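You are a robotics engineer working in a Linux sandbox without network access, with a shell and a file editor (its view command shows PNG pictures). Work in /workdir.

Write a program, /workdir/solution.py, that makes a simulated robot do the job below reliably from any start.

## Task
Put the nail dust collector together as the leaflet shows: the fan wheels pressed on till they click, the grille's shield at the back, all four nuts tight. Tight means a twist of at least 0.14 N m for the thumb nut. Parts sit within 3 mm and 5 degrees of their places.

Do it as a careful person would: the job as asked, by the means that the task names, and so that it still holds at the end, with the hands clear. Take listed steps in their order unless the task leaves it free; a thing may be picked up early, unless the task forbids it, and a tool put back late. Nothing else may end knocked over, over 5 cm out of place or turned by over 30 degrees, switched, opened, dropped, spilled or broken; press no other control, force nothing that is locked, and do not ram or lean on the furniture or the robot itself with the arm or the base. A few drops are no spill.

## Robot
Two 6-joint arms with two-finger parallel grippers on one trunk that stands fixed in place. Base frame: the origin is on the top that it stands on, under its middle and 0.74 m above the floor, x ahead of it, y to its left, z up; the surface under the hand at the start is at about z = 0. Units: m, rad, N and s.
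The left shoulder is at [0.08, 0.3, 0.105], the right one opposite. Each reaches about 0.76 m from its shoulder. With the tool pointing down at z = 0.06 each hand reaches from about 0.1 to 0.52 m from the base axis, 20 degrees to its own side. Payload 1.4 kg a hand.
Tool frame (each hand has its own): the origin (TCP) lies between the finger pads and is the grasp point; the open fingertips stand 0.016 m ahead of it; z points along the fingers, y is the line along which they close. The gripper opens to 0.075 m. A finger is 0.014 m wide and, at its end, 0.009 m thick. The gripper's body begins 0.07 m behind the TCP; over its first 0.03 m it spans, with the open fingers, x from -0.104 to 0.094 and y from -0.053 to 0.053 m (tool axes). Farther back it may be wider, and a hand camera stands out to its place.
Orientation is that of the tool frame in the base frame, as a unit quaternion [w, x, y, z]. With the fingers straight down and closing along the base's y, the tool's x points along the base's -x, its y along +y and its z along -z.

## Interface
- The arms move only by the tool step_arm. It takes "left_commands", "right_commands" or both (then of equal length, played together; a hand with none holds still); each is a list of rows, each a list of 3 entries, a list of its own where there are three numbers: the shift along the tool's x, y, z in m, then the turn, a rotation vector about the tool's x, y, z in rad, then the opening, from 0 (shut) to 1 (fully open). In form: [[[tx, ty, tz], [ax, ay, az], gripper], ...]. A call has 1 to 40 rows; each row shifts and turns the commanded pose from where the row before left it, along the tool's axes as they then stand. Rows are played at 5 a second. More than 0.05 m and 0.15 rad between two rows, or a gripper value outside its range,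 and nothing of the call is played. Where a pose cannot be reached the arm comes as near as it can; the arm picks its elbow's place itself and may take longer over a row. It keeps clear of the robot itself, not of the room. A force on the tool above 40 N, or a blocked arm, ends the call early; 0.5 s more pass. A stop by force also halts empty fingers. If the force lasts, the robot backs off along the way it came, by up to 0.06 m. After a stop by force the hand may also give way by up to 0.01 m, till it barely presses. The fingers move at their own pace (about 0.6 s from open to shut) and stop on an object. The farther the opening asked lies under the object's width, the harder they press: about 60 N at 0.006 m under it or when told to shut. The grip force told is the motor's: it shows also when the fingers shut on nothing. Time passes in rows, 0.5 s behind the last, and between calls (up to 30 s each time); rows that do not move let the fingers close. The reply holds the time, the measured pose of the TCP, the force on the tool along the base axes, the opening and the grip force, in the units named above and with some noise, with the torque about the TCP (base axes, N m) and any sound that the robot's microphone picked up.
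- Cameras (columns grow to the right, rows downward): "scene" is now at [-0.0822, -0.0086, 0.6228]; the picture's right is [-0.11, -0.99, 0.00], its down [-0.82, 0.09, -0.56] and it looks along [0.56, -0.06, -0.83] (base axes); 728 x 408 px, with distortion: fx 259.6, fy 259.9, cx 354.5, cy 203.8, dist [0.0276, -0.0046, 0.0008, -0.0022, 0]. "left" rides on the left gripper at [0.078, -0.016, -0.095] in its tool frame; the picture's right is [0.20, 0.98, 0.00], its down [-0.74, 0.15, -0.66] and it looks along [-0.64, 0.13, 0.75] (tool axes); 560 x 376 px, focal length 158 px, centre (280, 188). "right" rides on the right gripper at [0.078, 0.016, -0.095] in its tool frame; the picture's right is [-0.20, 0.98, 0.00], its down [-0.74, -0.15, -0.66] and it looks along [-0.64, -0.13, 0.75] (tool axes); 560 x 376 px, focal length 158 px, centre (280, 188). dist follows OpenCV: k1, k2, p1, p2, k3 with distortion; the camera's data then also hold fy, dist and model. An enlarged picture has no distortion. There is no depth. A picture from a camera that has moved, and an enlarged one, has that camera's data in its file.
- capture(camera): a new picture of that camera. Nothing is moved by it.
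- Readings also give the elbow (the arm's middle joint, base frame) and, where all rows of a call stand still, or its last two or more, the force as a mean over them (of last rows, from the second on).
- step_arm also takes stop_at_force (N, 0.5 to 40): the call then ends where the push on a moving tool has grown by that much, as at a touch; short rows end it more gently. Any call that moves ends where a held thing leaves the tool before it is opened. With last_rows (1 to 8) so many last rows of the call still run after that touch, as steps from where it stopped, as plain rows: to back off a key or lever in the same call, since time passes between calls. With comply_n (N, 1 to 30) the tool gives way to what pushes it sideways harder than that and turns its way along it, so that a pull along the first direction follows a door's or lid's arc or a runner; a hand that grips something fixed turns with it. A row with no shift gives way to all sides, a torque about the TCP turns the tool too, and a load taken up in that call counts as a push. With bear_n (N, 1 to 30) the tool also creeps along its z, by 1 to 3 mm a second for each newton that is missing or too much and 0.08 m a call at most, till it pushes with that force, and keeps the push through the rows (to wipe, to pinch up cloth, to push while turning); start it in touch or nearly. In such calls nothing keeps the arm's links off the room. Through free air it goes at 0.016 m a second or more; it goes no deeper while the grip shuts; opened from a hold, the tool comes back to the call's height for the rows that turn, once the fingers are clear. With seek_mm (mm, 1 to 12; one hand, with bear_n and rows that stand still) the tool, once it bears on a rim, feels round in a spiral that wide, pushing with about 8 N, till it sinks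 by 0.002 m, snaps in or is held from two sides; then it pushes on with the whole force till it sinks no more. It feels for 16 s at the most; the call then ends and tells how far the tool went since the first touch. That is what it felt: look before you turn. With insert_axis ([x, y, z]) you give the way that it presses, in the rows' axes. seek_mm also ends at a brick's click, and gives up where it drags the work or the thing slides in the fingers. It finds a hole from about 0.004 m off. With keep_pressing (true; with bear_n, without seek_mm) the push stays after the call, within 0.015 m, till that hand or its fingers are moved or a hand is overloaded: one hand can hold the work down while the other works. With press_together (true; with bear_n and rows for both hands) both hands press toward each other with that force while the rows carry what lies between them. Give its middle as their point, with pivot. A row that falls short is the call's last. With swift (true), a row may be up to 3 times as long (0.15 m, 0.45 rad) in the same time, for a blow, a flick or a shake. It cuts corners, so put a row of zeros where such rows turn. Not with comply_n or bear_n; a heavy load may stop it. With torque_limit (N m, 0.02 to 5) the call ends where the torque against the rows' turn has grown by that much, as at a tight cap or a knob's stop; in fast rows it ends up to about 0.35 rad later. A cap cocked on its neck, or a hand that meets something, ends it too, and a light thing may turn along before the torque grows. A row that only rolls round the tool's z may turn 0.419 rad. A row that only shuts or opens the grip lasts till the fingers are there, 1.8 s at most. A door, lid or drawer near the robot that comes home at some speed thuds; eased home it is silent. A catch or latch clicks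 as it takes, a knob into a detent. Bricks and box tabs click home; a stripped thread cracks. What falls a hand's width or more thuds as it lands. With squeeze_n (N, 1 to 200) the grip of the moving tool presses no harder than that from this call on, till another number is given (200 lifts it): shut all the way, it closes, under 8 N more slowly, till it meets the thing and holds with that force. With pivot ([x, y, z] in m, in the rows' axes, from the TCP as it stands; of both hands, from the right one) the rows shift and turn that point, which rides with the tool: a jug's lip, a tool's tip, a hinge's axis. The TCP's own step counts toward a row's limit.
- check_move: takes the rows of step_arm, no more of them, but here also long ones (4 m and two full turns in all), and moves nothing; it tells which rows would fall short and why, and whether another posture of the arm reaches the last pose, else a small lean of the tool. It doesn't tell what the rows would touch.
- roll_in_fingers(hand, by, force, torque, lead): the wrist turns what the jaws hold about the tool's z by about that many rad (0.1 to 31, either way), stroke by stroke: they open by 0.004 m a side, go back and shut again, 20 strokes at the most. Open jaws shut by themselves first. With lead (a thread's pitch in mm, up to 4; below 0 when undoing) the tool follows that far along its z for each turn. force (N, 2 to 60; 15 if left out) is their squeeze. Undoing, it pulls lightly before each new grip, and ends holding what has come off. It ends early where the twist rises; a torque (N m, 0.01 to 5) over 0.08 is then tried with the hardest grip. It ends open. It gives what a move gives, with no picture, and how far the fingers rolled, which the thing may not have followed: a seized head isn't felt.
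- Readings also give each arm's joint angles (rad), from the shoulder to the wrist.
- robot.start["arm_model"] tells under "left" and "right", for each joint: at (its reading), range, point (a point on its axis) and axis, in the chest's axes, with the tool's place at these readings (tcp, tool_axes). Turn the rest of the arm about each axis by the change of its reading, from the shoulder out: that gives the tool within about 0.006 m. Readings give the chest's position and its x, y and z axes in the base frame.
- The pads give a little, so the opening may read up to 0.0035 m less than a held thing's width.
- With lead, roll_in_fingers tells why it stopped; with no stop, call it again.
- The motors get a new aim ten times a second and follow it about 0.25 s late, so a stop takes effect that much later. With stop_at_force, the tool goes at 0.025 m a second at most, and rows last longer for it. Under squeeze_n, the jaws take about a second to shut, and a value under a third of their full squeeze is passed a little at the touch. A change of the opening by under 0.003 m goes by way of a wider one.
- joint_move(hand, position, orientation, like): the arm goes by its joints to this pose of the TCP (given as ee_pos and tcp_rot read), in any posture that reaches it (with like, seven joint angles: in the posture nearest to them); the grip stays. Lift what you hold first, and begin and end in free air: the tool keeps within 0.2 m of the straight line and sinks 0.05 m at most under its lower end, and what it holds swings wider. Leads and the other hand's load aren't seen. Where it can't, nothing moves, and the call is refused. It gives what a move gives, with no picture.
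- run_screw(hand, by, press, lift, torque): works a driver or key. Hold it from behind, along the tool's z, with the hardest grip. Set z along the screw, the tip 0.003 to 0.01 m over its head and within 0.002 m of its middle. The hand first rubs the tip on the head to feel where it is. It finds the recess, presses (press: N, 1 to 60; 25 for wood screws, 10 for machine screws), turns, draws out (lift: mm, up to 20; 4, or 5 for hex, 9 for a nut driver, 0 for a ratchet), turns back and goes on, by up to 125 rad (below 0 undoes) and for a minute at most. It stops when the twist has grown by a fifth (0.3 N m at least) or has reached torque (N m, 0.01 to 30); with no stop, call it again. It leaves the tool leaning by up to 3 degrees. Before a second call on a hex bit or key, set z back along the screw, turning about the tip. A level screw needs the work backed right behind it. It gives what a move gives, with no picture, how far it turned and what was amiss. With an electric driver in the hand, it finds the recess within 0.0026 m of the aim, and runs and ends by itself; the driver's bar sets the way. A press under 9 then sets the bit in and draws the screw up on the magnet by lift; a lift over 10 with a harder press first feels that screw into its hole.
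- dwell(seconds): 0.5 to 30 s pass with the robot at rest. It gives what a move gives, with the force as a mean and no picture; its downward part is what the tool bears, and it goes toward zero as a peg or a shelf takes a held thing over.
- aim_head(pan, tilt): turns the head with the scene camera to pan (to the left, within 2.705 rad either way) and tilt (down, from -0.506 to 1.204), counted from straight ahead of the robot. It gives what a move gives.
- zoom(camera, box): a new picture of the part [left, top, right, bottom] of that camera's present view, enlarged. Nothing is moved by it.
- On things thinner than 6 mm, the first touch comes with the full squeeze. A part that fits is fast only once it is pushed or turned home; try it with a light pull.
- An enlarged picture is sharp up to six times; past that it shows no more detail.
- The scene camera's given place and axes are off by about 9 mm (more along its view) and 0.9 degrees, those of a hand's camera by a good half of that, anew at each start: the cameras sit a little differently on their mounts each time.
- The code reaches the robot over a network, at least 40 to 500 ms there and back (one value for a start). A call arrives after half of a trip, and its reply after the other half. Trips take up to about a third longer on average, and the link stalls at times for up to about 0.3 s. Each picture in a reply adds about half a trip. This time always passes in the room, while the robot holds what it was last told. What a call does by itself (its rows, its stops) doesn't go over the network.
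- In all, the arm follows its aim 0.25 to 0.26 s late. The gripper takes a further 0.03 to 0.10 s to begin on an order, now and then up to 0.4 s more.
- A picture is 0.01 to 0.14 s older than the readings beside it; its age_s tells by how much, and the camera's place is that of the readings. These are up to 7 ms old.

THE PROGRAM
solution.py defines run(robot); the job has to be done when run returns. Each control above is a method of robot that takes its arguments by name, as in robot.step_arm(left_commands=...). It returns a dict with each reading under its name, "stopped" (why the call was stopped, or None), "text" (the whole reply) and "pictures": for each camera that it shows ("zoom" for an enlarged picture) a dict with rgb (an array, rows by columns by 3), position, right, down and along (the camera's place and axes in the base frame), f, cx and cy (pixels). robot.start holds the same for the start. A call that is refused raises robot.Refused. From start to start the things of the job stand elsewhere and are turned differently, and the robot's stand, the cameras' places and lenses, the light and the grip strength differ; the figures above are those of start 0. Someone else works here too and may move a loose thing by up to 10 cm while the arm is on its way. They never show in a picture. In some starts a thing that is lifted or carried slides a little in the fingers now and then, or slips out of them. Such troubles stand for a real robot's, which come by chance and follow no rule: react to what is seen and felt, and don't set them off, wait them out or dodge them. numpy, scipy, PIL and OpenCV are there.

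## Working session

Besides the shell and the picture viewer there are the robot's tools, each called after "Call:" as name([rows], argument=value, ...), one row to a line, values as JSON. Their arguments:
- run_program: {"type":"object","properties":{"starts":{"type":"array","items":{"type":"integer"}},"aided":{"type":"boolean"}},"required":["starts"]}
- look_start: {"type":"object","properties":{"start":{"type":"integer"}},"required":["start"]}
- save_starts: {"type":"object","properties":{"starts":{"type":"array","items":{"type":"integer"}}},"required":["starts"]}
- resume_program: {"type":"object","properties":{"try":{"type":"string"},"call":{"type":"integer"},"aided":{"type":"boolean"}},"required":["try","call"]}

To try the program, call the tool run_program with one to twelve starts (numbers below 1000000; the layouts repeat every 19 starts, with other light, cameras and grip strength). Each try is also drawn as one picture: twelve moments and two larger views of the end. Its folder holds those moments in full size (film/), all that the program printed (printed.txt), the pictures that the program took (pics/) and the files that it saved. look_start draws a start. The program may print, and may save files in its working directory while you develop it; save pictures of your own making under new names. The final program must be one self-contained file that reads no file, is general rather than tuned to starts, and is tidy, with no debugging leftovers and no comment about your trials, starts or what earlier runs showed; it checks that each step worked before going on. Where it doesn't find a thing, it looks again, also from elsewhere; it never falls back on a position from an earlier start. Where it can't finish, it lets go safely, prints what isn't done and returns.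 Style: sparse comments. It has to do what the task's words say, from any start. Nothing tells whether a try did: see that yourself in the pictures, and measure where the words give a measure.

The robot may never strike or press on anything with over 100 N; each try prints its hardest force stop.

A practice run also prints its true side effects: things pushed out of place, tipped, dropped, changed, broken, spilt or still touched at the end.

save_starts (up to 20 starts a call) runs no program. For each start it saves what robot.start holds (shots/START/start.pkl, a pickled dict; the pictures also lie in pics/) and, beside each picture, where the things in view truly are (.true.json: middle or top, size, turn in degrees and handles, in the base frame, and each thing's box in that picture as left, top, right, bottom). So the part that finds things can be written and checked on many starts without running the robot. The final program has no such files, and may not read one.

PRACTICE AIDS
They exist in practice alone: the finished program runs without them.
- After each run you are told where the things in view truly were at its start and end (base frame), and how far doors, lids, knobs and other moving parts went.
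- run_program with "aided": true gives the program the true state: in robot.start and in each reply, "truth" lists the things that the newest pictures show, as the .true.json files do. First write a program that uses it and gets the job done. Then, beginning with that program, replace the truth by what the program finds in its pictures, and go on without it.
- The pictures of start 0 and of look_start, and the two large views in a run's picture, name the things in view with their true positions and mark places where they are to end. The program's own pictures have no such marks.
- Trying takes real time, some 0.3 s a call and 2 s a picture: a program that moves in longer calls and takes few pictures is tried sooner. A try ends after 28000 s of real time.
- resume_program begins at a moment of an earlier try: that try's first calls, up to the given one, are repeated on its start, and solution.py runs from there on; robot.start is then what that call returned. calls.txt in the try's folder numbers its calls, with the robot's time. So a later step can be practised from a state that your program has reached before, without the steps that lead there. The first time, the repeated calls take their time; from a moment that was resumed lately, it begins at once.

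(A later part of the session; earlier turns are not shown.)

```bash
cd /workdir && cat src/s8_plan.py
```

```text
# ---------------------------------------------------------------- grasps and places

TIP = .016
# Width between the pads, the point that they take (y, z), the top of what they take, and the ways they may close.
HOLDS = {
    'case': (10.4, (-18.6, 52), 65, (0, 180)),
    'motor': (32, (0, 17), 20, range(0, 360, 15)),
    'wheel': (23.3, (0, 13), 16, range(0, 360, 15)),
    'guard': (5.2, (0, 12), 22, (90, 270)),
    'filter': (6.2, (0, 15.5), 21, (90, 270)),
    'grille': (3.2, (48.8, 12), 28, (0, 180)),
    'nut': (21.5, (0, 9), 16, range(0, 360, 15)),
    'rest': (46, (0, 25), 36, (0, 180)),
}
# Places in the case, how far above its place a part first meets the case, and from how far it may slide home.
SEATS = {
    'motor': ([(x, y, 5.4) for x, y in WELLS], 11, 2.5),
    'wheel': ([(x, y, 23) for x, y in WELLS], 10, 2),
    'guard': ([(0, 29.5, 40)], 24.8, 0),
    'filter': ([(-43.6, 29.5, 43), (43.6, 29.5, 43)], 21.8, 0),
    'grille': ([(0, 29.5, 64.8)], 14.2, 0),
    'nut': ([(x, y, 67.8) for x, y in STUDS], 11.2, 5),
    'rest': ([(0, -57, 42.8)], 8, 0),
}
# The hand's tilt that keeps the fingers' broad backs off the wells.
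TILTS = {'motor': -18, 'wheel': -8}
# Where the fingertips may press to drag a part.
PRESS = {
    'motor': [(0, 0, 27.5)],
    'wheel': [(0, 0, 16)],
    'guard': [(x, 0, 2.8) for x in (-68, -35, 35, 68)],
    'filter': [(x, y, 8.8) for x in (-15, 15) for y in (-12, 0, 12)],
    'grille': [(x, 0, 3) for x in (-70, 0, 70)],
    'nut': [(0, 0, 16.4)],
    'rest': [(x, 0, 35) for x in (-60, -30, 0, 30, 60)],
}


def width_of(kind):
    return HOLDS[kind][0] * MM


def turns_of(kind, step=15):
    """The turns about its upright axis that leave a part looking the same."""
    if SHAPES[kind].round:
        return [flat(0, 0, a * DEG) for a in range(0, 360, step)]
    return [np.eye(4)] if kind in ('case', 'grille') else [np.eye(4), flat(0, 0, np.pi)]


def hold(kind, yaw, tilt):
    """The tool's pose in the part's frame."""
    y, z = np.array(HOLDS[kind][1]) * MM
    # Long parts are taken off their middle, so that the camera sees their near end.
    aside = {'grille': .024, 'rest': .016}.get(kind, 0)
    return flat(0, y, yaw, z) @ pose([-aside, 0, 0], DOWN @ rot([0, tilt, 0])) @ pose([0, 0, .005 - TIP])


def strain(q):
    """Grows as the joints near their limits."""
    room = np.minimum(q - Q_LOW, Q_HIGH - q) / [.3, .3, .5, .15, .3, .3]
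    return (np.maximum(1 - room, 0) ** 2).sum() * 2 + .15 * abs(q[5])


class Room:
    """Judges tool poses against the things that stand around."""

    def __init__(self, things, fixed, gap, margins=(.004, .008, .012)):
        self.tight, *self.wider = (Relief(things, fixed, margin) for margin in margins)
        self.hand = hand_points(gap)
        self.sightline = np.linspace([0, 0, TIP], CAMERA[:3, 3], 12)

    def cost(self, T):
        q = ik(T)
        if q is None:
            return np.inf
        P, folded = arm_points(q, self.hand)[0], fold(q, self.hand)
        P[:, 2] -= .08 * np.clip(np.linalg.norm(P - T[:3, 3], axis=1) - .04, 0, .12)
        if folded < .03 or self.tight.clearance(P) < 0:
            return np.inf
        crowded = np.mean([relief.clearance(P) < 0 for relief in self.wider]) + 70 * max(.06 - folded, 0)
        return strain(q) + 1.5 * crowded + 2 * (self.tight.clearance(move(T, self.sightline)) < 0)


def near_robot(T):
    return np.hypot(*T[:2, 3]) < .19 or reach_of(T) < .18


def ranked_holds(kind, T, room, tilts=range(-40, 41, 8)):
    """Feasible holds as (cost, tool pose in the part's frame), the cheapest first."""
    options = []
    for penalty, tilt in sorted((abs(tilt - TILTS.get(kind, 0)) / 8 + 2 * (abs(tilt + 4) > 15), tilt) for tilt in tilts):
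        if options and min(o[0] for o in options) < penalty - 2 and not near_robot(T):
            break
        holds = [hold(kind, yaw * DEG, tilt * DEG) for yaw in HOLDS[kind][3]]
        options += [(cost + penalty, G) for G in holds for cost in [room.cost(T @ G)] if cost < np.inf]
    return sorted(options, key=lambda o: o[0])


def best_turn(kind, place, G, room, step=15):
    """The cost and pose of the easiest way to set a part, held by G, at a place."""
    tool = raised(place, SEATS[kind][2] * MM)
    return min([(room.cost(tool @ turn @ G), place @ turn) for turn in turns_of(kind, step)], key=lambda o: o[0])


def dip(q, depth):
    """The turn of the shoulder alone that lowers the tool by depth; the other joints then stay stuck where they are."""
    return SHOULDER * depth / max(reach_of(fk(q)) - .02, .1)


def lookouts(target, relief, distance, seed=0):
    """Postures from which the hand camera sees a point, as (cost, posture)."""
    random, hand, found = np.random.default_rng(seed), hand_points(OPEN), []
    facing = rot([0, 0, np.arctan2(*(target[:2] - FOOT)[::-1])])
    for side, lean, roll, u, v, far in random.uniform([-.7, -1.35, -1.9, -1, -.8, .85], [.7, .2, 1.9, 1, -.3, 1.25], (2500, 6)):
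        R = facing @ rot([side, lean, 0]) @ DOWN @ rot([0, 0, roll])
        ray = CAMERA[:3, :3] @ unit([u, v, 1])
        slant = np.arccos(-R[2] @ ray)
        q = ik(pose(target - R @ (ray * far * distance + CAMERA[:3, 3]), R)) if slant < 1.05 else None
        if q is None or relief.clearance(arm_points(q, hand)[0]) < .035:
            continue
        hidden = relief.clearance(target - np.outer(np.linspace(.25, 1, 10), R @ ray * distance)) < 0
        found.append((2 * slant ** 2 + u * u + 8 * (v + .5) ** 2 + 3 * hidden + strain(q) / 3, q))
        if len(found) == 70:
            break
    return found


def footprint(shape, T, margin=0.):
    if shape.round:
        a = np.linspace(0, 2 * np.pi, 12, endpoint=False)
        ring = np.c_[np.cos(a), np.sin(a)] * (shape.half + margin)
    else:
        ring = np.array([[1, 1], [1, -1], [-1, -1], [-1, 1]]) * (shape.half + margin)
    return move(T, np.c_[ring, np.zeros(len(ring))])[:, :2].astype(np.float32)


def overlap(a, b):
    return cv2.intersectConvexConvex(a / MM, b / MM)[0]


def inside(hull, points):
    return all(cv2.pointPolygonTest(hull, (float(x), float(y)), False) >= 0 for x, y in points)


def case_places(case, others, fixed, table):
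    """Places for the case with every stud in easy reach, and the parts in the way of each; the best first."""
    options = []
    prints = [footprint(t.shape, t.T) for t in others]
    blocked = Relief([], fixed, .03)
    for reach in (.27, .29, .31, .33, .35):
        for bearing in np.arange(0, 56, 5) * DEG:
            for flip in (0, np.pi):
                for skewed in (0, -12, 12, -24, 24):
                    T = flat(*polar(reach, bearing), bearing + np.pi / 2 + flip + skewed * DEG)
                    far = max(reach_of(T @ pose([x * MM, y * MM, 0])) for x, y in STUDS)
                    if far > .37 or not inside(table, footprint(case.shape, T)) or blocked.at(move(T, case.shape.sole)).any():
                        continue
                    area = footprint(case.shape, T, .022)
                    clash = [t for t, p in zip(others, prints) if overlap(area, p) > 0]
                    cost = (sum({'nut': 1, 'motor': 1, 'wheel': 1.3}.get(t.kind, 20) for t in clash) + abs(skewed) / 30 + abs(reach - .33) * 15
                            + abs(wrap(yaw_of(T) - yaw_of(case.T))) + (flip > 0))
                    options.append((cost, T, clash))
    return sorted(options, key=lambda o: o[0])


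def free_places(thing, others, fixed, table, keep_off=()):
    """Clear places on the table for a part as (cost, pose), the best first."""
    taken = (Relief(others, fixed).map > 0).astype(np.uint8)
    outside = np.ones_like(taken)
    cv2.fillConvexPoly(outside, Relief.cell(table)[:, ::-1].astype(np.int32), 0)
    for area in keep_off:
        cv2.fillConvexPoly(taken, Relief.cell(area)[:, ::-1].astype(np.int32), 1)
    space = cv2.distanceTransform(1 - taken, cv2.DIST_L2, 3) * Relief.CELL
    space = np.minimum(space, cv2.distanceTransform(1 - outside, cv2.DIST_L2, 3) * Relief.CELL + .01) * (1 - outside)
    options = []
    for yaw in [0] if thing.shape.round else np.arange(0, 360, 20) * DEG:
        sole = thing.shape.sole[:, :2] @ rot([0, 0, yaw])[:2, :2].T
        for reach in np.arange(.17, .52, .02):
            for bearing in np.arange(-25, 115, 1.1 / reach) * DEG:
                xy = polar(reach, bearing)
                room = space[tuple(Relief.cell(sole + xy).T)].min()
                if room > .012 and np.hypot(*xy) > .13:
                    options.append((.05 / min(room, .04) + 4 * np.linalg.norm(xy - thing.T[:2, 3])
                                    + 25 * max(abs(reach - .32) - .06, 0) + 2 * (np.hypot(*xy) < .19), xy, yaw))
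    return [(cost, flat(*xy, yaw)) for cost, xy, yaw in sorted(options, key=lambda o: o[0])[:400]]


def plan_drag(thing, others, fixed, table):
    """The shift that best brings a far part to where it can be gripped."""
    relief = Relief(others, fixed, .008)
    room = Room(others, fixed, width_of(thing.kind) + .025, (.008, .016))
    sole = move(thing.T, thing.shape.sole)
    options = []
    for turn in np.arange(-80, 81, 10) * DEG:
        way = -rot([0, 0, bearing_of(thing.T) + turn])[0] * [1, -1, 0]
        bumps = 0
        for length in np.arange(.02, .33, .02):
            T = pose(way * length) @ thing.T
            heights = relief.at(sole + way * length)
            if heights.max() > .045 or not inside(table, [T[:2, 3]]):
                break
            bumps += np.mean(heights > 0)
            holds = ranked_holds(thing.kind, T, room, range(-32, 33, 8)) if reach_of(T) < .62 else []
            cost = holds[0][0] if holds else 8 + 40 * max(reach_of(T) - .45, 0)
            options.append((cost + 10 * length + 60 * bumps + 3 * (bumps > 0), way * length))
            if cost < 1:
                break
    return min(options, key=lambda o: o[0]) if options else (np.inf, None)


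def plan_press(thing, step, room):
    """The pose from which the shut fingertips best press on a part to drag it."""
    options = []
    for point, side, tilt, roll in product(np.array(PRESS[thing.kind]) * MM, np.array([0, 20, -20, -40, -60]) * DEG,
                                           np.arange(0, 70, 5) * DEG, (1.5, -1.5, 0)):
        touch = move(thing.T, point)
        R = rot([0, 0, bearing_of(thing.T) + side]) @ rot([0, -tilt, 0]) @ DOWN @ rot([0, 0, roll])
        T = pose(touch + (.001 + .009 * np.sin(tilt)) * UP - R[:, 2] * TIP, R)
        q = ik(T)
        if q is not None:
            # Swung far to the right, the shoulder comes close to the leaflet.
            options.append((2 * tilt + abs(side) + (roll == 0) + 20 * np.linalg.norm(touch[:2] - FOOT)
                            + 60 * np.hypot(*point[:2]) + 15 * max(-.42 - q[0], 0), T))
    best = np.inf, None
    for cost, T in sorted(options, key=lambda o: o[0]):
        if cost < best[0]:
            best = min(best, (cost + sum(room.cost(pose(step * k) @ T) for k in (0, .5, 1)), T), key=lambda o: o[0])
    return best[1]
```

```bash
cd /workdir && cat src/s9_job.py
```

```text
# ---------------------------------------------------------------- the job

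PARK = np.array([0, -.35, .85, .3, 1.57, 0])
ORDER = [(kind, i) for kind in ('motor', 'wheel', 'guard', 'filter', 'grille', 'nut', 'rest')
         for i in range(len(SEATS[kind][0]))]


class Eyes:
    """What the robot knows of the table, and the moves that it makes to find out."""

    def __init__(self, robot):
        self.robot, self.arm = robot, Arm(robot)
        self.calibration = Calibration(self.arm)
        self.case = Thing('case', np.eye(4))
        self.things, self.seated = [], {}
        self.fixed, self.table, self.eye = robot_relief(self.arm), None, None
        self.held, self.hold, self.grip, self.source = None, None, None, None
        self.ready, self.troubles, self.random = False, 0, np.random.default_rng(0)

    def others(self, *skip):
        return [t for t in self.things if t is not self.held and t not in skip]

    def loose(self, kind=None):
        return [t for t in self.others(self.case) if t.seat is None and kind in (None, t.kind)]

    def missing(self, kind):
        return len(SEATS[kind][0]) - sum(t.kind == kind for t in self.things)

    def set_case(self, T):
        self.case.T = levelled(T)
        for thing in self.seated.values():
            thing.T = self.case.T @ thing.seat

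    def hand(self):
        points = hand_points(max(self.arm.gap, self.arm.opening))
        return points if self.held is None else np.vstack([points, move(inv(self.grip), self.held.shape.sole)])

    def travel(self, goal):
        """Goes to a posture, or as near above it as is safe for a fast move."""
        arm = self.arm
        for _ in range(2):
            path = plan_travel(arm.target, goal, self.hand(), self.others(), self.fixed, arm.allows_path)
            if path is None:
                raise Trouble('no way leads there')
            # The first joint has some play, so it always arrives from the same side.
            path[-2:, 0] = path[-1, 0] + RUN_UP[0]
            stopped = arm.follow(list(path)) or arm.play([arm.aim - BASE * RUN_UP * k for k in (.5, 1)])
            if stopped:
                raise Trouble(f'the arm was stopped: {stopped}')
            if not arm.fell_short():
                return
        raise Trouble('the arm does not get there')

    def occluders(self, view, thing, case=None):
        camera, case = inv(view.T), self.case.T if case is None else case
        near = [(t.shape, case if t is self.case else t.T if t.seat is None else case @ t.seat)
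                for t in self.others(thing) if apart(t.T, view.T) < .35 or apart(t.T, thing.T) < .2]
        if self.held is not None and thing is not self.held:
            near.append((self.held.shape, self.arm.tool @ inv(self.grip)))
        return [(shape, camera @ T) for shape, T in near]

    def measure(self, thing, view, T=None, across=.008, depth=.0035, lean=.009, turn=.04, rounds=2):
        """A thing's pose in a hand camera picture, and how well it matches."""
        T = thing.T if T is None else T
        seen = inv(view.T) @ T
        spread = [across, across, depth, lean, lean, .001 if thing.shape.round else turn]
        span = np.clip(2 * across * view.f / max(seen[2, 3], .05), 5, 70)
        seen, quality, _ = locate(view, thing.shape, seen, spread, span, self.occluders(view, thing), rounds=rounds)
        note('measure', thing.kind, round(quality, 2), untwist(inv(T) @ view.T @ seen) / MMDEG, pic=(view, thing.shape, seen))
        return view.T @ seen, quality

    def hide(self, view, things):
        for thing in things:
            for points in hulls(thing.shape, thing.T):
                X = move(inv(view.T), points)
                if X[:, 2].min() > .01:
                    view.cover(X)

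    def survey(self, anchored=False):
        """Finds all loose parts with the scene camera; anchored, it trusts the case to be where it is known."""
        robot = self.robot
        if self.eye is None:
            self.arm.follow([PARK])
            robot.aim_head(pan=-.45, tilt=.95)
        else:
            self.travel(PARK)
        whole = robot.capture(camera='scene')['pictures']['scene']
        size = np.tile(whole['rgb'].shape[1::-1], 2)
        boxes = [np.array([x - .34, y - .19, x + .34, y + .19]) * whole['f'] + [whole['cx'], whole['cy']] * 2
                 for y in (-.36, 0, .36) for x in (-.32, .32)]
        view = mosaic([robot.zoom(camera='scene', box=np.clip(b, 0, size).tolist())['pictures']['zoom'] for b in boxes])
        first = self.eye is None
        view.T = view.T if first else self.eye
        cover_robot(view, self.arm.q)
        self.things = [self.case, *self.seated.values()]
        T, quality = (None, 0) if first else self.measure(self.case, view, depth=.005, lean=.01)
        if quality < GOOD:
            anchored = False
            found = find(view, 'case', TABLE_MIDDLE, .45, slack=6 if first else 1)
            if not found:
                raise Trouble('the case is not in sight')
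            T = found[0][1]
        if first or anchored:
            view.T = self.eye = (self.case.T if anchored else levelled(T)) @ inv(T) @ view.T
        if not anchored:
            self.set_case(T)
        if first:
            board = View(whole)
            board.T = view.T
            self.leaflet_seen = inv(view.T) @ find_leaflet(board, self.case.T[:2, 3])
        self.leaflet = Thing('leaflet', levelled(view.T @ self.leaflet_seen))
        self.fixed = np.maximum(Relief([self.leaflet], None, .006).map, robot_relief(self.arm))
        self.hide(view, [self.leaflet, *self.things])
        for kind in ('grille', 'rest', 'guard', 'filter', 'wheel', 'motor', 'nut'):
            if self.missing(kind) > 0:
                found = find(view, kind, TABLE_MIDDLE, TABLE_RADIUS, count=self.missing(kind))
                self.things += [Thing(kind, levelled(T)) for _, T in found]
                self.hide(view, self.loose(kind))
                note('survey', kind, [(round(m, 2), *(T[:2, 3] / MM).round().tolist()) for m, T in found])
        if first or anchored and not self.seated:
            self.table = find_table(view, self.things)

    def calibrate(self, count):
        """Looks at the case from several sides to learn the arm's errors and the case's place."""
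        arm, calibration, case = self.arm, self.calibration, self.case
        calibration.new_stand(case.T)
        relief, hand, random = Relief(self.others(), self.fixed, .03), hand_points(OPEN), np.random.default_rng(0)
        target, facing, postures = move(case.T, [0, .01, .04]), rot([0, 0, bearing_of(case.T)]), []
        for side, lean, roll, u, v, far in random.uniform([-.7, -1.1, -1.7, -.35, -.55, .18], [.7, 0, 1.7, .35, -.35, .27], (4000, 6)):
            R = facing @ rot([side, lean, 0]) @ DOWN @ rot([0, 0, roll])
            ray = CAMERA[:3, :3] @ unit([u, v, 1])
            q = ik(pose(target - R @ (ray * far + CAMERA[:3, 3]), R), -.06) if R[2] @ ray < -.65 else None
            if q is not None and len(postures) < 60 and relief.clearance(arm_points(q, hand)[0]) > .04:
                postures.append(q)
        failures = 0
        while count:
            q = postures.pop(int(np.argmax([calibration.gain(q) - .15 * np.abs(q - arm.q).sum() for q in postures])))
            self.travel(q + RUN_UP)
            arm.follow([q], .01)
            view = arm.look()
            found = calibration.add(view, self.occluders(view, case))
            note('calibrate', calibration.x[:6] / DEG, calibration.x[6:9] / MM, STAND / MM)
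            count, failures = count - found, failures + (not found)
            if failures > 3 or not postures:
                raise Trouble('the case is not where it was')
        self.set_case(calibration.stands[-1])

    def look_at(self, target, distance, attempt=0):
        found = lookouts(target, Relief(self.others(), self.fixed, .015), distance, attempt)
        if not found:
            raise Trouble('no posture gives a view')
        self.travel(min(found, key=lambda o: o[0] + .1 * np.abs(o[1] - self.arm.q).sum())[1])

    def confirm(self, thing):
        """Measures a loose part from here; where someone has moved it, it is looked for round about."""
        T, quality = self.measure(thing, self.arm.look(thing.corners(), .02))
        if quality < GOOD:
            view = self.arm.look()
            self.hide(view, self.others(thing))
            found = find(view, thing.kind, thing.T[:2, 3], .13)
            note('refind', thing.kind, [(round(m, 2), *(T[:2, 3] / MM).round().tolist()) for m, T in found], pic=(view, thing.shape, inv(view.T) @ (found[0][1] if found else thing.T)))
            if not found:
                if thing is not self.case:
                    self.things.remove(thing)
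                raise Trouble(f'the {thing.kind} is not where it was')
            T = found[0][1]
        if thing is self.case:
            self.set_case(T)
        thing.T = levelled(T)
        return T

    def search(self, kind):
        """Looks with the hand camera where the scene camera cannot, and then everywhere else."""
        behind = self.case.T[:2, 3] + unit(self.case.T[:2, 3] - self.eye[:2, 3]) * .15
        places = [polar(.12, -.3), behind] + [polar(r, b) for r, b in ((.2, 1.6), (.36, 1.2), (.3, .5), (.3, -.4), (.5, 0), (.6, -.35))]
        for place in places:
            try:
                self.look_at(np.r_[place, .01], .26)
            except Trouble:
                continue
            view = self.arm.look()
            self.hide(view, [self.leaflet, *self.others()])
            cover_robot(view, self.arm.q)
            found = find(view, kind, place, .17, count=self.missing(kind))
            note('search', kind, place, [(round(m, 2), *(T[:2, 3] / MM).round().tolist()) for m, T in found], pic=(view, SHAPES[kind], inv(view.T) @ (found[0][1] if found else flat(*place))))
            self.things += [Thing(kind, levelled(T)) for _, T in found]
            if found:
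                return
        raise Trouble(f'no {kind} is in sight')


class Hands(Eyes):
    """Picking up, putting down and dragging."""

    def room(self, thing, gap, margins=(.004, .008, .012)):
        return Room(self.others(thing), self.fixed, min(width_of(thing.kind) + gap, OPEN), margins)

    def holds(self, thing, place=None):
        """The holds that suit both the part where it lies and the place, the best first."""
        kind, room = thing.kind, self.room(thing, .022)
        if place is None:
            holds = ranked_holds(kind, thing.T, room)
        else:
            holds = ranked_holds(kind, thing.T, room, [-18] if kind == 'motor' else [-16, -8, 0, 8])
            room = self.seat_room(thing)
            holds = [(cost + best_turn(kind, place, G, room)[0], G) for cost, G in holds[:24]]
        # After a setback, another hold gets its chance.
        holds = sorted([o for o in holds if o[0] < np.inf], key=lambda o: o[0] + self.troubles * self.random.random())
        if near_robot(thing.T):
            return list(islice((o for o in holds if self.arm.allows(ik(thing.T @ o[1]), width_of(kind) + .022)), 4))
        return holds

    def pick(self, thing, G):
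        """Returns False if the part was not where the hold was planned for."""
        arm, kind, planned = self.arm, thing.kind, thing.T
        arm.opening = min(width_of(kind) + .022, OPEN)
        self.travel(above(ik(planned @ G), .045))
        T = self.confirm(thing)
        self.source = thing.T
        if thing.shape.round:
            T = on_level(T, (arm.tool @ arm.mount)[:3, 3], levelled(planned, T[2, 3] / 2 - MM if kind == 'nut' else T[2, 3]))
        if apart(T, planned) > .008 or abs(wrap(yaw_of(T) - yaw_of(planned))) > .12:
            return False
        return self.take(thing, levelled(T, np.clip(T[2, 3], -.007, .007)), G)

    def take(self, thing, T, G):
        arm, kind = self.arm, thing.kind
        q = ik(T @ G, .02)
        if q is None:
            return False
        # The fingertips find their place above the part, and then the shoulder alone lowers them.
        depth = (HOLDS[kind][2] - HOLDS[kind][1][1] + 7) * MM
        lift = dip(q, depth)
        arm.follow([q - lift + RUN_UP], .015)
        miss = arm.settle(q - lift, tolerance=1.2 * MM)
        if miss > .005:
            return False
        arm.play(np.linspace(arm.aim, arm.aim + lift, 2 + int(depth / .005))[1:])
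        note('at grasp', kind, round(miss / MM, 1), untwist(inv(fk(q)) @ arm.tool) / MMDEG, arm.lag / DEG)
        arm.grip(0)
        offset = untwist(inv(T @ G) @ arm.tool) * [1, 0, 1, 0, 1, 0]
        note('grip', round(arm.gap / MM, 1), arm.reply['right_grip_force'], offset / MMDEG)
        self.held, self.hold, self.grip = thing, G, G @ twist(offset)
        if not -.005 < arm.gap - width_of(kind) < .004:
            self.release()
            raise Trouble(f'the fingers missed the {kind}')
        return True

    def check_held(self):
        if self.arm.gap < width_of(self.held.kind) - .005 or self.arm.gap < .0008:
            thing, self.held = self.held, None
            raise Slipped(f'the {thing.kind} slipped out')

    def release(self, extra=.016, height=.035):
        thing, arm = self.held, self.arm
        thing.T = levelled(arm.tool @ inv(self.grip)) if thing.seat is None else self.case.T @ thing.seat
        arm.play([(arm.aim + arm.reading) / 2, arm.reading - arm.lag])
        arm.grip(min(width_of(thing.kind) + extra, OPEN))
        self.held = None
        arm.shift(UP * height)

    def height(self, place):
        return move(inv(place), (self.arm.tool @ inv(self.grip))[:3, 3])[2]

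    def put(self, T):
        arm = self.arm
        q = ik(T @ self.grip, .03)
        arm.shift(UP * .03)
        self.check_held()
        self.travel(above(q, .025))
        self.check_held()
        arm.follow([above(q, .012), q, above(q, -.006)], .008)
        note('put', untwist(inv(T) @ arm.tool @ inv(self.grip)) / MMDEG)
        if self.height(T) > .016:
            raise Trouble(f'the {self.held.kind} does not come down')
        self.release()

    def stow(self, thing, keep_off=(), *coming):
        """Takes a part to a clear place within easy reach."""
        for _ in range(4):
            self.bring_near(thing)
            places = free_places(thing, self.others(thing), self.fixed, self.table, keep_off)
            room = Room([*self.others(thing), *coming], self.fixed, min(width_of(thing.kind) + .022, OPEN))
            options = []
            for cost, G in self.holds(thing)[:6]:
                for extra, place in places[:150:3]:
                    turns = turns_of(thing.kind, 45) if thing.shape.round else [np.eye(4)]
                    options += [(cost + extra + room.cost(place @ turn @ G), G, place @ turn) for turn in turns]
                    if min(o[0] for o in options) < cost + extra:
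                        break
            for cost, G, place in sorted(options, key=lambda o: o[0])[:30]:
                if cost < np.inf and self.arm.allows(ik(place @ G), width_of(thing.kind) + .016):
                    break
            else:
                raise Trouble(f'there is no room for the {thing.kind}')
            note('stow', thing.kind, round(cost, 1), thing.T[:2, 3] / MM, place[:2, 3] / MM)
            if self.pick(thing, G):
                return self.put(place)
        raise Trouble(f'the {thing.kind} does not stay in place')

    def bring_near(self, thing):
        """Drags a part that cannot be gripped well where it lies, after clearing its way if need be."""
        for _ in range(7):
            holds = self.holds(thing)
            now = holds[0][0] if holds else np.inf
            if now < 4.5 or holds and thing.shape.round:
                return
            cost, step = plan_drag(thing, self.others(thing), self.fixed, self.table)
            options = [(cost, None, step)]
            if cost > 5:
                for other in self.loose():
                    if other is not thing and reach_of(other.T) < reach_of(thing.T) and apart(other.T, thing.T) < .4:
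                        cost, step = plan_drag(thing, self.others(thing, other), self.fixed, self.table)
                        holds = self.holds(other)
                        options.append((cost + 2 + (min(holds[0][0], 4) if holds else 4) / 2, other, step))
            cost, other, step = min(options, key=lambda o: o[0])
            note('bring', thing.kind, round(now, 1), [(round(c, 1), o and o.kind) for c, o, _ in options], step)
            if now < cost + 1:
                return
            if step is None:
                break
            if other is None:
                self.drag(thing, step)
            else:
                lane = np.vstack([footprint(thing.shape, T, .02) for T in (thing.T, pose(step) @ thing.T)])
                self.stow(other, [cv2.convexHull(lane)[:, 0]])
        raise Trouble(f'the {thing.kind} is out of reach')

    def drag(self, thing, step):
        arm, planned = self.arm, thing.T
        room = Room(self.others(thing), self.fixed, 0)
        for step in (step, step / 2, step / 4):
            T = plan_press(thing, step, room)
            if T is not None and (not near_robot(thing.T) or arm.allows(ik(T), 0)):
                break
        else:
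            raise Trouble(f'the {thing.kind} is out of reach')
        arm.opening = 0
        self.travel(above(ik(T), .035))
        seen = self.confirm(thing)
        q = ik(levelled(seen, seen[2, 3]) @ inv(planned) @ T, .03)
        if q is None or apart(seen, planned) > .012:
            return
        arm.follow([above(q, .012), q], .008)
        if apart(arm.tool, fk(q)) > .018:
            raise Trouble('the arm does not get there')
        arm.play([arm.aim + lead(q, -7 * UP) * k for k in (.3, .6, 1, 1)])
        start = arm.tool[:3, 3]
        note('pressed', (start - fk(q)[:3, 3]) / MM)
        path, count = [], int(np.linalg.norm(step) / .01) + 1
        for _ in range(count):
            q = shifted(q, step / count)
            path.append(q + lead(q, 3 * unit(step) - 7 * UP))
        arm.follow(path, .008)
        moved = (arm.tool[:3, 3] - start) * [1, 1, 0]
        note('dragged', step / MM, moved / MM)
        arm.play([(arm.aim + arm.reading) / 2, arm.reading])
        arm.shift(UP * .05, .015)
        thing.T = pose(moved) @ thing.T
        self.confirm(thing)

    def hemmed_in(self, place):
        """The small parts that could hardly be gripped with the case at a place."""
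        def ease(thing, *more):
            room = Room([*self.others(thing, self.case), *more], self.fixed, width_of(thing.kind) + .022)
            return min([cost for cost, _ in ranked_holds(thing.kind, thing.T, room)], default=np.inf)
        return [t for t in self.loose() if t.shape.round and apart(t.T, place) < .26
                and ease(t, Thing('case', place)) > max(5, ease(t) + .5)]

    def move_case(self):
        """Sets the case where the hand can come straight down on every stud."""
        arm, case = self.arm, self.case
        for _ in range(12):
            if max(reach_of(case.T @ pose([x * MM, y * MM, 0])) for x, y in STUDS) < .38:
                return
            holds = self.holds(case)
            for _, place, clash in case_places(case, self.loose(), self.fixed, self.table):
                room = Room(self.others(case, *clash), self.fixed, .03)
                options = [(cost + room.cost(place @ G), G) for cost, G in holds]
                cost, G = min(options, key=lambda o: o[0], default=(np.inf, None))
                if cost < np.inf:
                    break
            else:
                raise Trouble('there is no room for the case')
            clash = clash or self.hemmed_in(place)
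            note('case place', round(reach_of(place), 2), round(bearing_of(place) / DEG), round(yaw_of(place) / DEG), [t.kind for t in clash], round(cost, 1))
            if clash:
                for thing in sorted(clash, key=lambda t: -t.shape.half[0]):
                    self.stow(thing, [footprint(case.shape, place, .035)], Thing('case', place))
                self.survey()
            elif self.pick(case, G):
                self.carry_case(place)
                self.calibrate(3)
                self.survey(anchored=True)
        raise Trouble('the case could not be brought near')

    def carry_case(self, place):
        arm, weight = self.arm, 9 * UP
        start, goal = arm.q, ik(place @ self.grip, .03)
        path = plan_travel(above(start, .02), above(goal, .02), self.hand(), self.others(), self.fixed, arm.allows_path, .022)
        if path is None:
            self.release()
            raise Trouble('no way leads there')
        arm.play([arm.aim + lead(start, weight) * k for k in (.3, .6, 1)])
        arm.follow([q + lead(q, weight) for q in (start, *path)], .012)
        note('carried', untwist(inv(place) @ arm.tool @ inv(self.grip)) / MMDEG, arm.gap / MM)
        self.check_held()
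        arm.follow([q + lead(q, weight * k) for q, k in ((above(goal, .02), 1), (above(goal, -.003), 1), (goal, 0))], .006)
        self.release()
        self.set_case(self.case.T)
```

```bash
cd /workdir && cat src/t1_fit.py
```

```text
THREAD, PITCH, TIGHT = 5 * MM, .8 * MM, .2
TRIALS = [(0, 0), (0, 0), (1.5, 0), (0, 1.5), (-1.5, 0), (0, -1.5), (2, 2), (-2, -2), (2, -2), (-2, 2)]


class Job(Hands):
    def fetch(self, kind, seat):
        for _ in range(7):
            if not self.loose(kind):
                self.survey()
            if not self.loose(kind):
                self.search(kind)
            thing = min(self.loose(kind), key=lambda t: abs(reach_of(t.T) - .25))
            self.bring_near(thing)
            holds = self.holds(thing, self.case.T @ seat)
            note('fetch', kind, thing.T[:2, 3] / MM, [round(c, 1) for c, _ in holds[:3]])
            if not holds:
                self.stow(thing)
                continue
            G = holds[0][1]
            if kind in ('grille', 'rest'):
                self.preview(best_turn(kind, self.case.T @ seat, G, self.seat_room(thing))[1] @ G)
            if self.pick(thing, G):
                return thing
        raise Trouble(f'the {kind} could not be picked up')

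    def sight_held(self, loosely):
        """Measures how the part sits in the fingers, in which it may have slid."""
        arm, thing = self.arm, self.held
        self.check_held()
        small = thing.kind == 'nut'
        view = arm.look(thing.corners(arm.tool @ inv(self.grip)), .015 if small else .008)
        camera, others = inv(arm.mount), self.occluders(view, thing)
        expected, best = camera @ inv(self.grip), (0, None)
        for slack, tilt in [(.4, 0), (1, 0), (5, 0), (3, 15), (3, -15)][loosely:3 if small else 5]:
            spread = np.array([1.5 * MM, .6 * MM, 1.5 * MM, .7 * DEG, 2 * DEG, .5 * DEG]) * [slack, 1, slack, 1, slack, 1]
            spread = np.sqrt(adjoint(self.grip) ** 2 @ spread ** 2)
            if thing.shape.round:
                spread[5] = .001
            swing = pose(.011 * UP, rot([0, tilt * DEG, 0])) @ pose(-.011 * UP)
            seen, quality, _ = locate(view, thing.shape, camera @ swing @ inv(self.grip), spread,
                                      2 * slack * MM * view.f / .125, others)
            note('held', slack, round(quality, 2), untwist(inv(self.grip) @ inv(seen) @ camera) / MMDEG, pic=(view, thing.shape, seen))
            if quality > best[0] + .03:
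                best = quality, seen
            if best[0] > .35 and small or best[0] > GOOD and angle_between(expected, best[1]) < 3 * DEG:
                break
        quality, seen = best
        if quality < .35:
            self.put_back()
        self.grip = inv(on_level(seen, np.zeros(3), expected) if small else seen) @ camera
        return view

    def put_back(self):
        kind = self.held.kind
        self.put(self.source)
        raise Trouble(f'the {kind} did not go in')

    def sight_case(self, across=.003):
        view = self.arm.look(self.case.corners(), .005)
        lid, held = self.seated.get(('grille', 0)), self.held and self.held.kind
        for across in (across, .012):
            T, quality = self.measure(lid or self.case, view, across=across, turn=across * 4)
            T = T @ inv(lid.seat) if lid else T
            if quality > GOOD and held != 'grille':
                self.set_case(T)
                return self.seen @ levelled(inv(self.seen) @ T) if held == 'rest' else T
            if quality > GOOD and apart(T, self.seen) < .009:
                return self.seen
        raise Trouble('the case is not where it was')

    def preview(self, tool):
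        """A large part will hide its seat, so the empty hand measures it from the same posture beforehand."""
        q = above(ik(tool), .02)
        self.travel(q)
        self.arm.settle(q, tolerance=2 * MM)
        self.sight_case()
        self.seen = self.sight_case(.0015)
        lid = self.seated.get(('grille', 0))
        if lid:
            # The grille has some play on its studs.
            T, quality = self.measure(self.case, self.arm.look(self.case.corners(), .005), self.seen, .0015, .002, turn=.008)
            if quality > GOOD and apart(T, self.seen) < .003:
                lid.seat, self.seen = levelled(inv(T) @ self.seen @ lid.seat, lid.seat[2, 3]), T
                self.set_case(T)

    def posture(self, place, height):
        q = ik(place @ pose(height * UP) @ self.grip, .03)
        if q is None:
            self.put_back()
        return q

    def hover(self, place, rim):
        """Hangs the held part just over a place; returns the shoulder's turn that lowers it to the rim."""
        arm = self.arm
        q = self.posture(place, rim)
        lift = dip(q, .005)
        heights = np.arange(self.height(place) - rim, .015, -.01)
        if len(heights):
            arm.follow([above(q, h) - arm.lag + RUN_UP / 2 for h in heights], .012)
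        miss = arm.settle(q - lift, move(inv(self.grip), self.held.shape.sole[::7]), .5 * MM, 6)
        note('settled', round(miss / MM, 2))
        return lift

    def align(self, seat, rim, bias):
        """Hovers and measures until the part hangs true; returns the seat's place and the turn down to the rim."""
        sole = self.held.shape.sole
        place = self.sight_case() @ seat
        for attempt in range(5):
            lift = self.hover(place @ bias, rim)
            self.sight_held(False)
            place = self.sight_case(.0015) @ seat
            off = move(inv(place @ bias) @ fk(self.arm.q + lift) @ inv(self.grip), sole) - sole
            if self.held.shape.round:
                off = off.mean(0, keepdims=True)
            note('hover', untwist(inv(place) @ fk(self.arm.q + lift) @ inv(self.grip)) / MMDEG)
            if np.abs(off[:, :2]).max() < (.6 + .2 * attempt) * MM:
                break
        return place, lift

    def lower(self, place, lift, bottom, stir=True):
        """Lowers the held part as far as it goes; returns its height over the place at the first halt and at the end."""
        arm = self.arm
        wanted = self.height(place) - .012
        arm.play([arm.aim + lift * k for k in (.4, .8, 1.2, 1.6, 2, 2.4)])
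        note('dipped', untwist(inv(place) @ arm.tool @ inv(self.grip)) / MMDEG, arm.reply['right_wrist_force'], arm.heard)
        touch = self.height(place)
        if stir and touch > max(wanted + .004, bottom + .002):
            self.stir()
            note('stirred', untwist(inv(place) @ arm.tool @ inv(self.grip)) / MMDEG, arm.reply['right_wrist_force'])
        while self.height(place) - wanted < .004 and wanted > bottom - .002:
            wanted = max(wanted - .005, bottom - .003)
            arm.follow([self.posture(place, wanted) - arm.lag], .003)
            note('lowered', untwist(inv(place) @ arm.tool @ inv(self.grip)) / MMDEG, arm.reply['right_wrist_force'], arm.heard)
        return touch, self.height(place)

    def stir(self):
        """Presses lightly and circles, so that a part which has caught an edge slides in."""
        arm = self.arm
        start, q = arm.aim, arm.q
        circle = [lead(q, [3 * np.cos(a), 3 * np.sin(a), -3]) * min(a / 2, 1) for a in np.arange(1, 19) * np.pi / 4]
        arm.play([start + step for step in circle] + [start] * 2)

    def slot_in(self, seat, rim, slack):
        grip, home = self.grip, (rim + slack) / 2
        # The rest's pegs are short, so a touch beside them shows how deep it has to go.
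        for x, y in [(0, 0), (6, 0), *TRIALS[1:8]] if self.held.kind == 'rest' else TRIALS[:6]:
            bias = flat(x * MM, y * MM)
            place, lift = self.align(seat, rim, bias)
            if angle_between(grip, self.grip) > 7 * DEG:
                return False
            touch, height = self.lower(place @ bias, lift, slack, stir=x < 6)
            if x == 6:
                home = height - 4 * MM
            elif height < home:
                return True
            self.arm.follow([self.arm.q, above(self.arm.q, .012)], .008)

    def slip_on(self, seat, rim, slack):
        """A nut slips some way onto its stud before the thread begins."""
        arm, place = self.arm, self.sight_case() @ seat
        view = self.sight_held(False)
        stud, contrast = find_stud(view, place)
        note('stud', round(contrast, 2), (inv(place) @ stud)[:2, 3] / MM, pic=(view, Shape((0, 0, 4.6, 11)), inv(view.T) @ stud))
        place = stud if contrast > .12 else place
        for x, y in TRIALS:
            bias = flat(x * MM, y * MM)
            touch, height = self.lower(place @ bias, self.hover(place @ bias, rim), slack)
            nut = arm.tool @ inv(self.grip)
            if height < max(slack + 2 * MM, touch - 4 * MM) and apart(nut, place) < .004:
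                return True
            # It rests on the stud's tip, which tells its depth in the picture.
            nut = on_level(nut, (arm.tool @ arm.mount)[:3, 3], raised(nut, np.clip(rim - touch, -.004, .004)))
            self.grip = inv(nut) @ arm.tool
            arm.follow([arm.q, above(arm.q, .01)], .008)
            self.check_held()

    def turn_seat(self, seat):
        """The seat, turned as suits the hand best."""
        kind, room = self.held.kind, self.seat_room(self.held)
        cost, place = best_turn(kind, self.case.T @ seat, self.grip, room, 3)
        if cost == np.inf and angle_between(self.hold, self.grip) < 4 * DEG:
            cost, place = best_turn(kind, self.case.T @ seat, self.hold, room, 3)
        note('turn', round(cost, 1))
        if cost == np.inf:
            self.put_back()
        return inv(self.case.T) @ place

    def insert(self, seat, index):
        arm, thing, kind = self.arm, self.held, self.held.kind
        rim, slack = np.array(SEATS[kind][1:]) * MM
        clear = max(.088 - seat[2, 3], rim + (.022 if kind == 'nut' else .015))
        arm.shift(UP * .03)
        self.sight_held(True)
        for _ in range(3):
            grip, seat = self.grip, self.turn_seat(seat)
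            q = above(self.posture(self.case.T @ seat, 0), clear)
            self.travel(q)
            arm.settle(q, tolerance=2 * MM)
            if kind != 'nut':
                self.sight_held(True)
            if angle_between(grip, self.grip) < 3 * DEG:
                break
        arm.heard = ''
        try:
            if not (self.slip_on if kind == 'nut' else self.slot_in)(seat, rim, slack):
                self.put_back()
        except Slipped:
            # From just above its place it may well have fallen in.
            if apart(arm.tool @ inv(self.grip), self.case.T @ seat) > .015:
                raise
            self.held = thing
        thing.seat = seat
        self.seated[kind, index] = thing
        self.release(.014 if kind == 'nut' else .006, clear)
        thing.fast = 'snap' in arm.heard if kind == 'wheel' else kind != 'nut'
        if kind != 'nut':
            self.inspect(thing)

    def inspect(self, thing):
        """A part that does not lie flat in its place is taken out again."""
        kind, askew = thing.kind, []
        for _ in range(2):
            case = self.seen if kind == 'grille' else self.sight_case()
            T, quality = self.measure(thing, self.arm.look(thing.corners(), .008), case @ thing.seat, .002, .004, .04, .02)
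            off = inv(case @ thing.seat) @ T
            note('seated', kind, round(quality, 2), untwist(off) / MMDEG)
            if quality > GOOD and off[2, 3] < (7.5 if kind == 'rest' else 4.6) * MM and lean_of(off) < 4.5 * DEG:
                return
            askew.append(off[2, 3])
            self.arm.shift(UP * .015)
        self.take_out(thing, np.mean(askew))

    def unseat(self, thing):
        self.seated = {step: t for step, t in self.seated.items() if t is not thing}
        thing.seat, thing.fast = None, False

    def take_out(self, thing, height):
        thing.T = raised(self.case.T @ thing.seat, np.clip(height, 0, .012))
        self.unseat(thing)
        self.arm.opening = width_of(thing.kind) + .012
        self.travel(above(ik(thing.T @ self.grip, .1), .06))
        if not self.take(thing, thing.T, self.grip):
            raise Trouble(f'the {thing.kind} lies askew in the case')
        self.arm.shift(UP * .025, .005)
        self.put_back()

    def press(self, wheel):
        """Presses on the hub with the shut fingertips; returns whether it clicked."""
        arm = self.arm
        G = pose((wheel.shape.top + TIP) * UP, DOWN)
        q = ik(best_turn('wheel', wheel.T, G, self.room(wheel, -width_of('wheel')), 5)[1] @ G)
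        arm.opening, arm.heard = 0, ''
        self.travel(above(q, .035))
        lift = dip(q, .007)
        arm.follow([q - lift + RUN_UP], .015)
        arm.settle(q - lift, [[0, 0, TIP]], MM)
        hover = arm.aim
        arm.play([hover + lift * k for k in (.4, .8, 1.2)])
        for force in (4, 10, 16, 22):
            stopped = arm.play([hover + lift * 1.2 + lead(q, -force * UP)] * 2)
            note('click', force, arm.heard)
            if stopped or 'snap' in arm.heard:
                break
        arm.follow([q - lift, above(q, .045)], .01)
        return 'snap' in arm.heard

    def click(self, wheel):
        for _ in range(2):
            if self.press(wheel):
                return
            self.sight_case()
        self.take_out(wheel, .004)

    def seat_room(self, thing):
        return Room([], self.fixed, OPEN) if thing.kind == 'rest' else self.room(thing, .006, np.arange(4) * .002 + .004 * (thing.kind != 'motor'))

    def free_turns(self, nut):
        """The longest run of holds that take the upright hand clockwise round a nut."""
        room, runs = self.room(nut, .018), [[]]
        for angle in np.arange(0, -4 * np.pi, -.125):
            G = hold('nut', angle, 0) @ pose(-.002 * UP)
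            q = ik(nut.T @ G)
            if q is None or abs(q[5]) > 1.8 or room.cost(nut.T @ G) == np.inf:
                runs.append([])
            else:
                runs[-1].append(G)
        return max(runs, key=len)

    def stroke(self, path, **options):
        """Turns the gripped nut, with each joint's aim leading by its friction."""
        aims = path - [self.arm.error(q) for q in path] + FRICTION * np.tanh(np.gradient(path, axis=0) / .002)
        return 'torque' in (self.arm.play(aims[1:], **options) or '')

    def wring(self):
        """The last, slow turn with the hardest grip; a second stop confirms the first."""
        arm = self.arm
        for _ in range(2):
            T = arm.tool
            centre = pose(move(T, [0, 0, .01]))
            path = [ik(centre @ flat(0, 0, -angle) @ inv(centre) @ T, .1) for angle in np.arange(1, 40) * .018]
            stopped = arm.play([q - arm.error(q) for q in path if q is not None], torque_limit=TIGHT)
            note('wring', stopped and stopped[:20], untwist(inv(T) @ arm.tool) / MMDEG)
            if 'torque' not in (stopped or ''):
                return False
        return True

    def tighten(self, nut):
        """Runs a nut down its stud stroke by stroke, and wrings it tight."""
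        arm, holds = self.arm, self.free_turns(nut)
        if len(holds) < 8:
            raise Trouble('there is no room to turn the nut')
        arm.opening, snug, misses = .038, False, 0
        place = raised(nut.T, THREAD)
        self.travel(above(ik(place @ holds[0]), .03))
        arm.settle(above(ik(place @ holds[0]), .02), tolerance=2 * MM)
        for count in range(int(75 / (.125 * len(holds))) + 8):
            left = max(THREAD - PITCH * nut.turned / 2 / np.pi, 0)
            seen = self.sight_case(.002) @ nut.seat
            before, place = place, levelled(seen, seen[2, 3] + left - MM)
            path = np.array([ik(place @ G, .1) for G in holds])
            if not count or apart(before, place) > .0015:
                arm.settle(path[0], tolerance=1.5 * MM)
            arm.play([arm.reading])
            arm.grip(0, 200 if snug else 25)
            if abs(arm.gap - width_of('nut')) > .004:
                misses += 1
            elif not snug:
                options = dict(torque_limit=.1) if left < MM else {}
                snug = self.stroke(path + [lead(q, -2 * UP * (nut.turned < 6)) for q in path], **options)
            elif self.wring():
                note('tight', round(nut.turned, 1))
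                arm.grip(.038)
                arm.shift(UP * .04)
                return
            else:
                snug = False
            reached = int(np.argmin(np.abs(path[:, 5] - arm.q[5])))
            nut.turned += .125 * reached
            note('stroke', round(nut.turned, 1), snug, round(arm.gap / MM, 1), (place - before)[:2, 3] / MM, untwist(inv(place @ holds[reached]) @ arm.tool) / MMDEG)
            arm.grip(.038)
            if misses > 2:
                arm.shift(UP * .02)
                base = self.sight_case() @ nut.seat
                if find_stud(arm.look(nut.corners(base), .015), base)[1] > .12:
                    self.unseat(nut)
                raise Trouble('the fingers miss the nut')
            back = path[reached::-2] + RUN_UP * np.linspace(0, .5, reached // 2 + 1)[:, None]
            arm.play([q - arm.error(q) for q in back], swift=True)
            arm.settle(path[0], tolerance=2 * MM)
        raise Trouble('the nut does not get tight')

    def step(self, kind, index):
        if (kind, index) not in self.seated:
            seat = pose(np.array(SEATS[kind][0][index]) * MM)
            self.fetch(kind, seat)
            self.insert(seat, index)
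        thing = self.seated[kind, index]
        if not thing.fast:
            (self.click if kind == 'wheel' else self.tighten)(thing)
            thing.fast = True

    def prepare(self):
        self.survey()
        self.calibrate(3 if self.calibration.sights else 5)
        self.survey(anchored=True)
        self.move_case()
        self.ready = True

    def let_go(self):
        """Sets down what the hand holds and lifts it clear."""
        arm = self.arm
        if self.held is not None and arm.gap > max(width_of(self.held.kind) - .005, .0008):
            try:
                self.put(self.source)
            except Trouble:
                arm.shift(-UP * .25, stop_at_force=8)
                self.release()
        self.held = None
        arm.grip(min(arm.gap + .006, OPEN))
        arm.shift(UP * .04)
        arm.resync()

    def todo(self):
        return [step for step in ORDER if step not in self.seated or not self.seated[step].fast]

    def work(self):
        while self.todo() and self.troubles < 6:
            try:
                if self.troubles:
                    self.let_go()
                if not self.ready:
                    self.prepare()
                else:
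                    if self.troubles:
                        self.survey()
                    self.step(*self.todo()[0])
                self.troubles = 0
                checkpoint(self)
            except Exception as trouble:
                print(f'Trying again: {trouble}')
                note('TROUBLE', _tb.format_exc() if not isinstance(trouble, Trouble) else trouble)
                self.troubles += 1
        try:
            self.let_go()
            self.travel(PARK)
        except Trouble as trouble:
            print(f'The arm is not parked: {trouble}')
        print('Not done: ' + ', '.join(f'{kind} {index + 1}' for kind, index in self.todo()) if self.todo() else 'Done.')


def run(robot):
    Job(robot).work()
```

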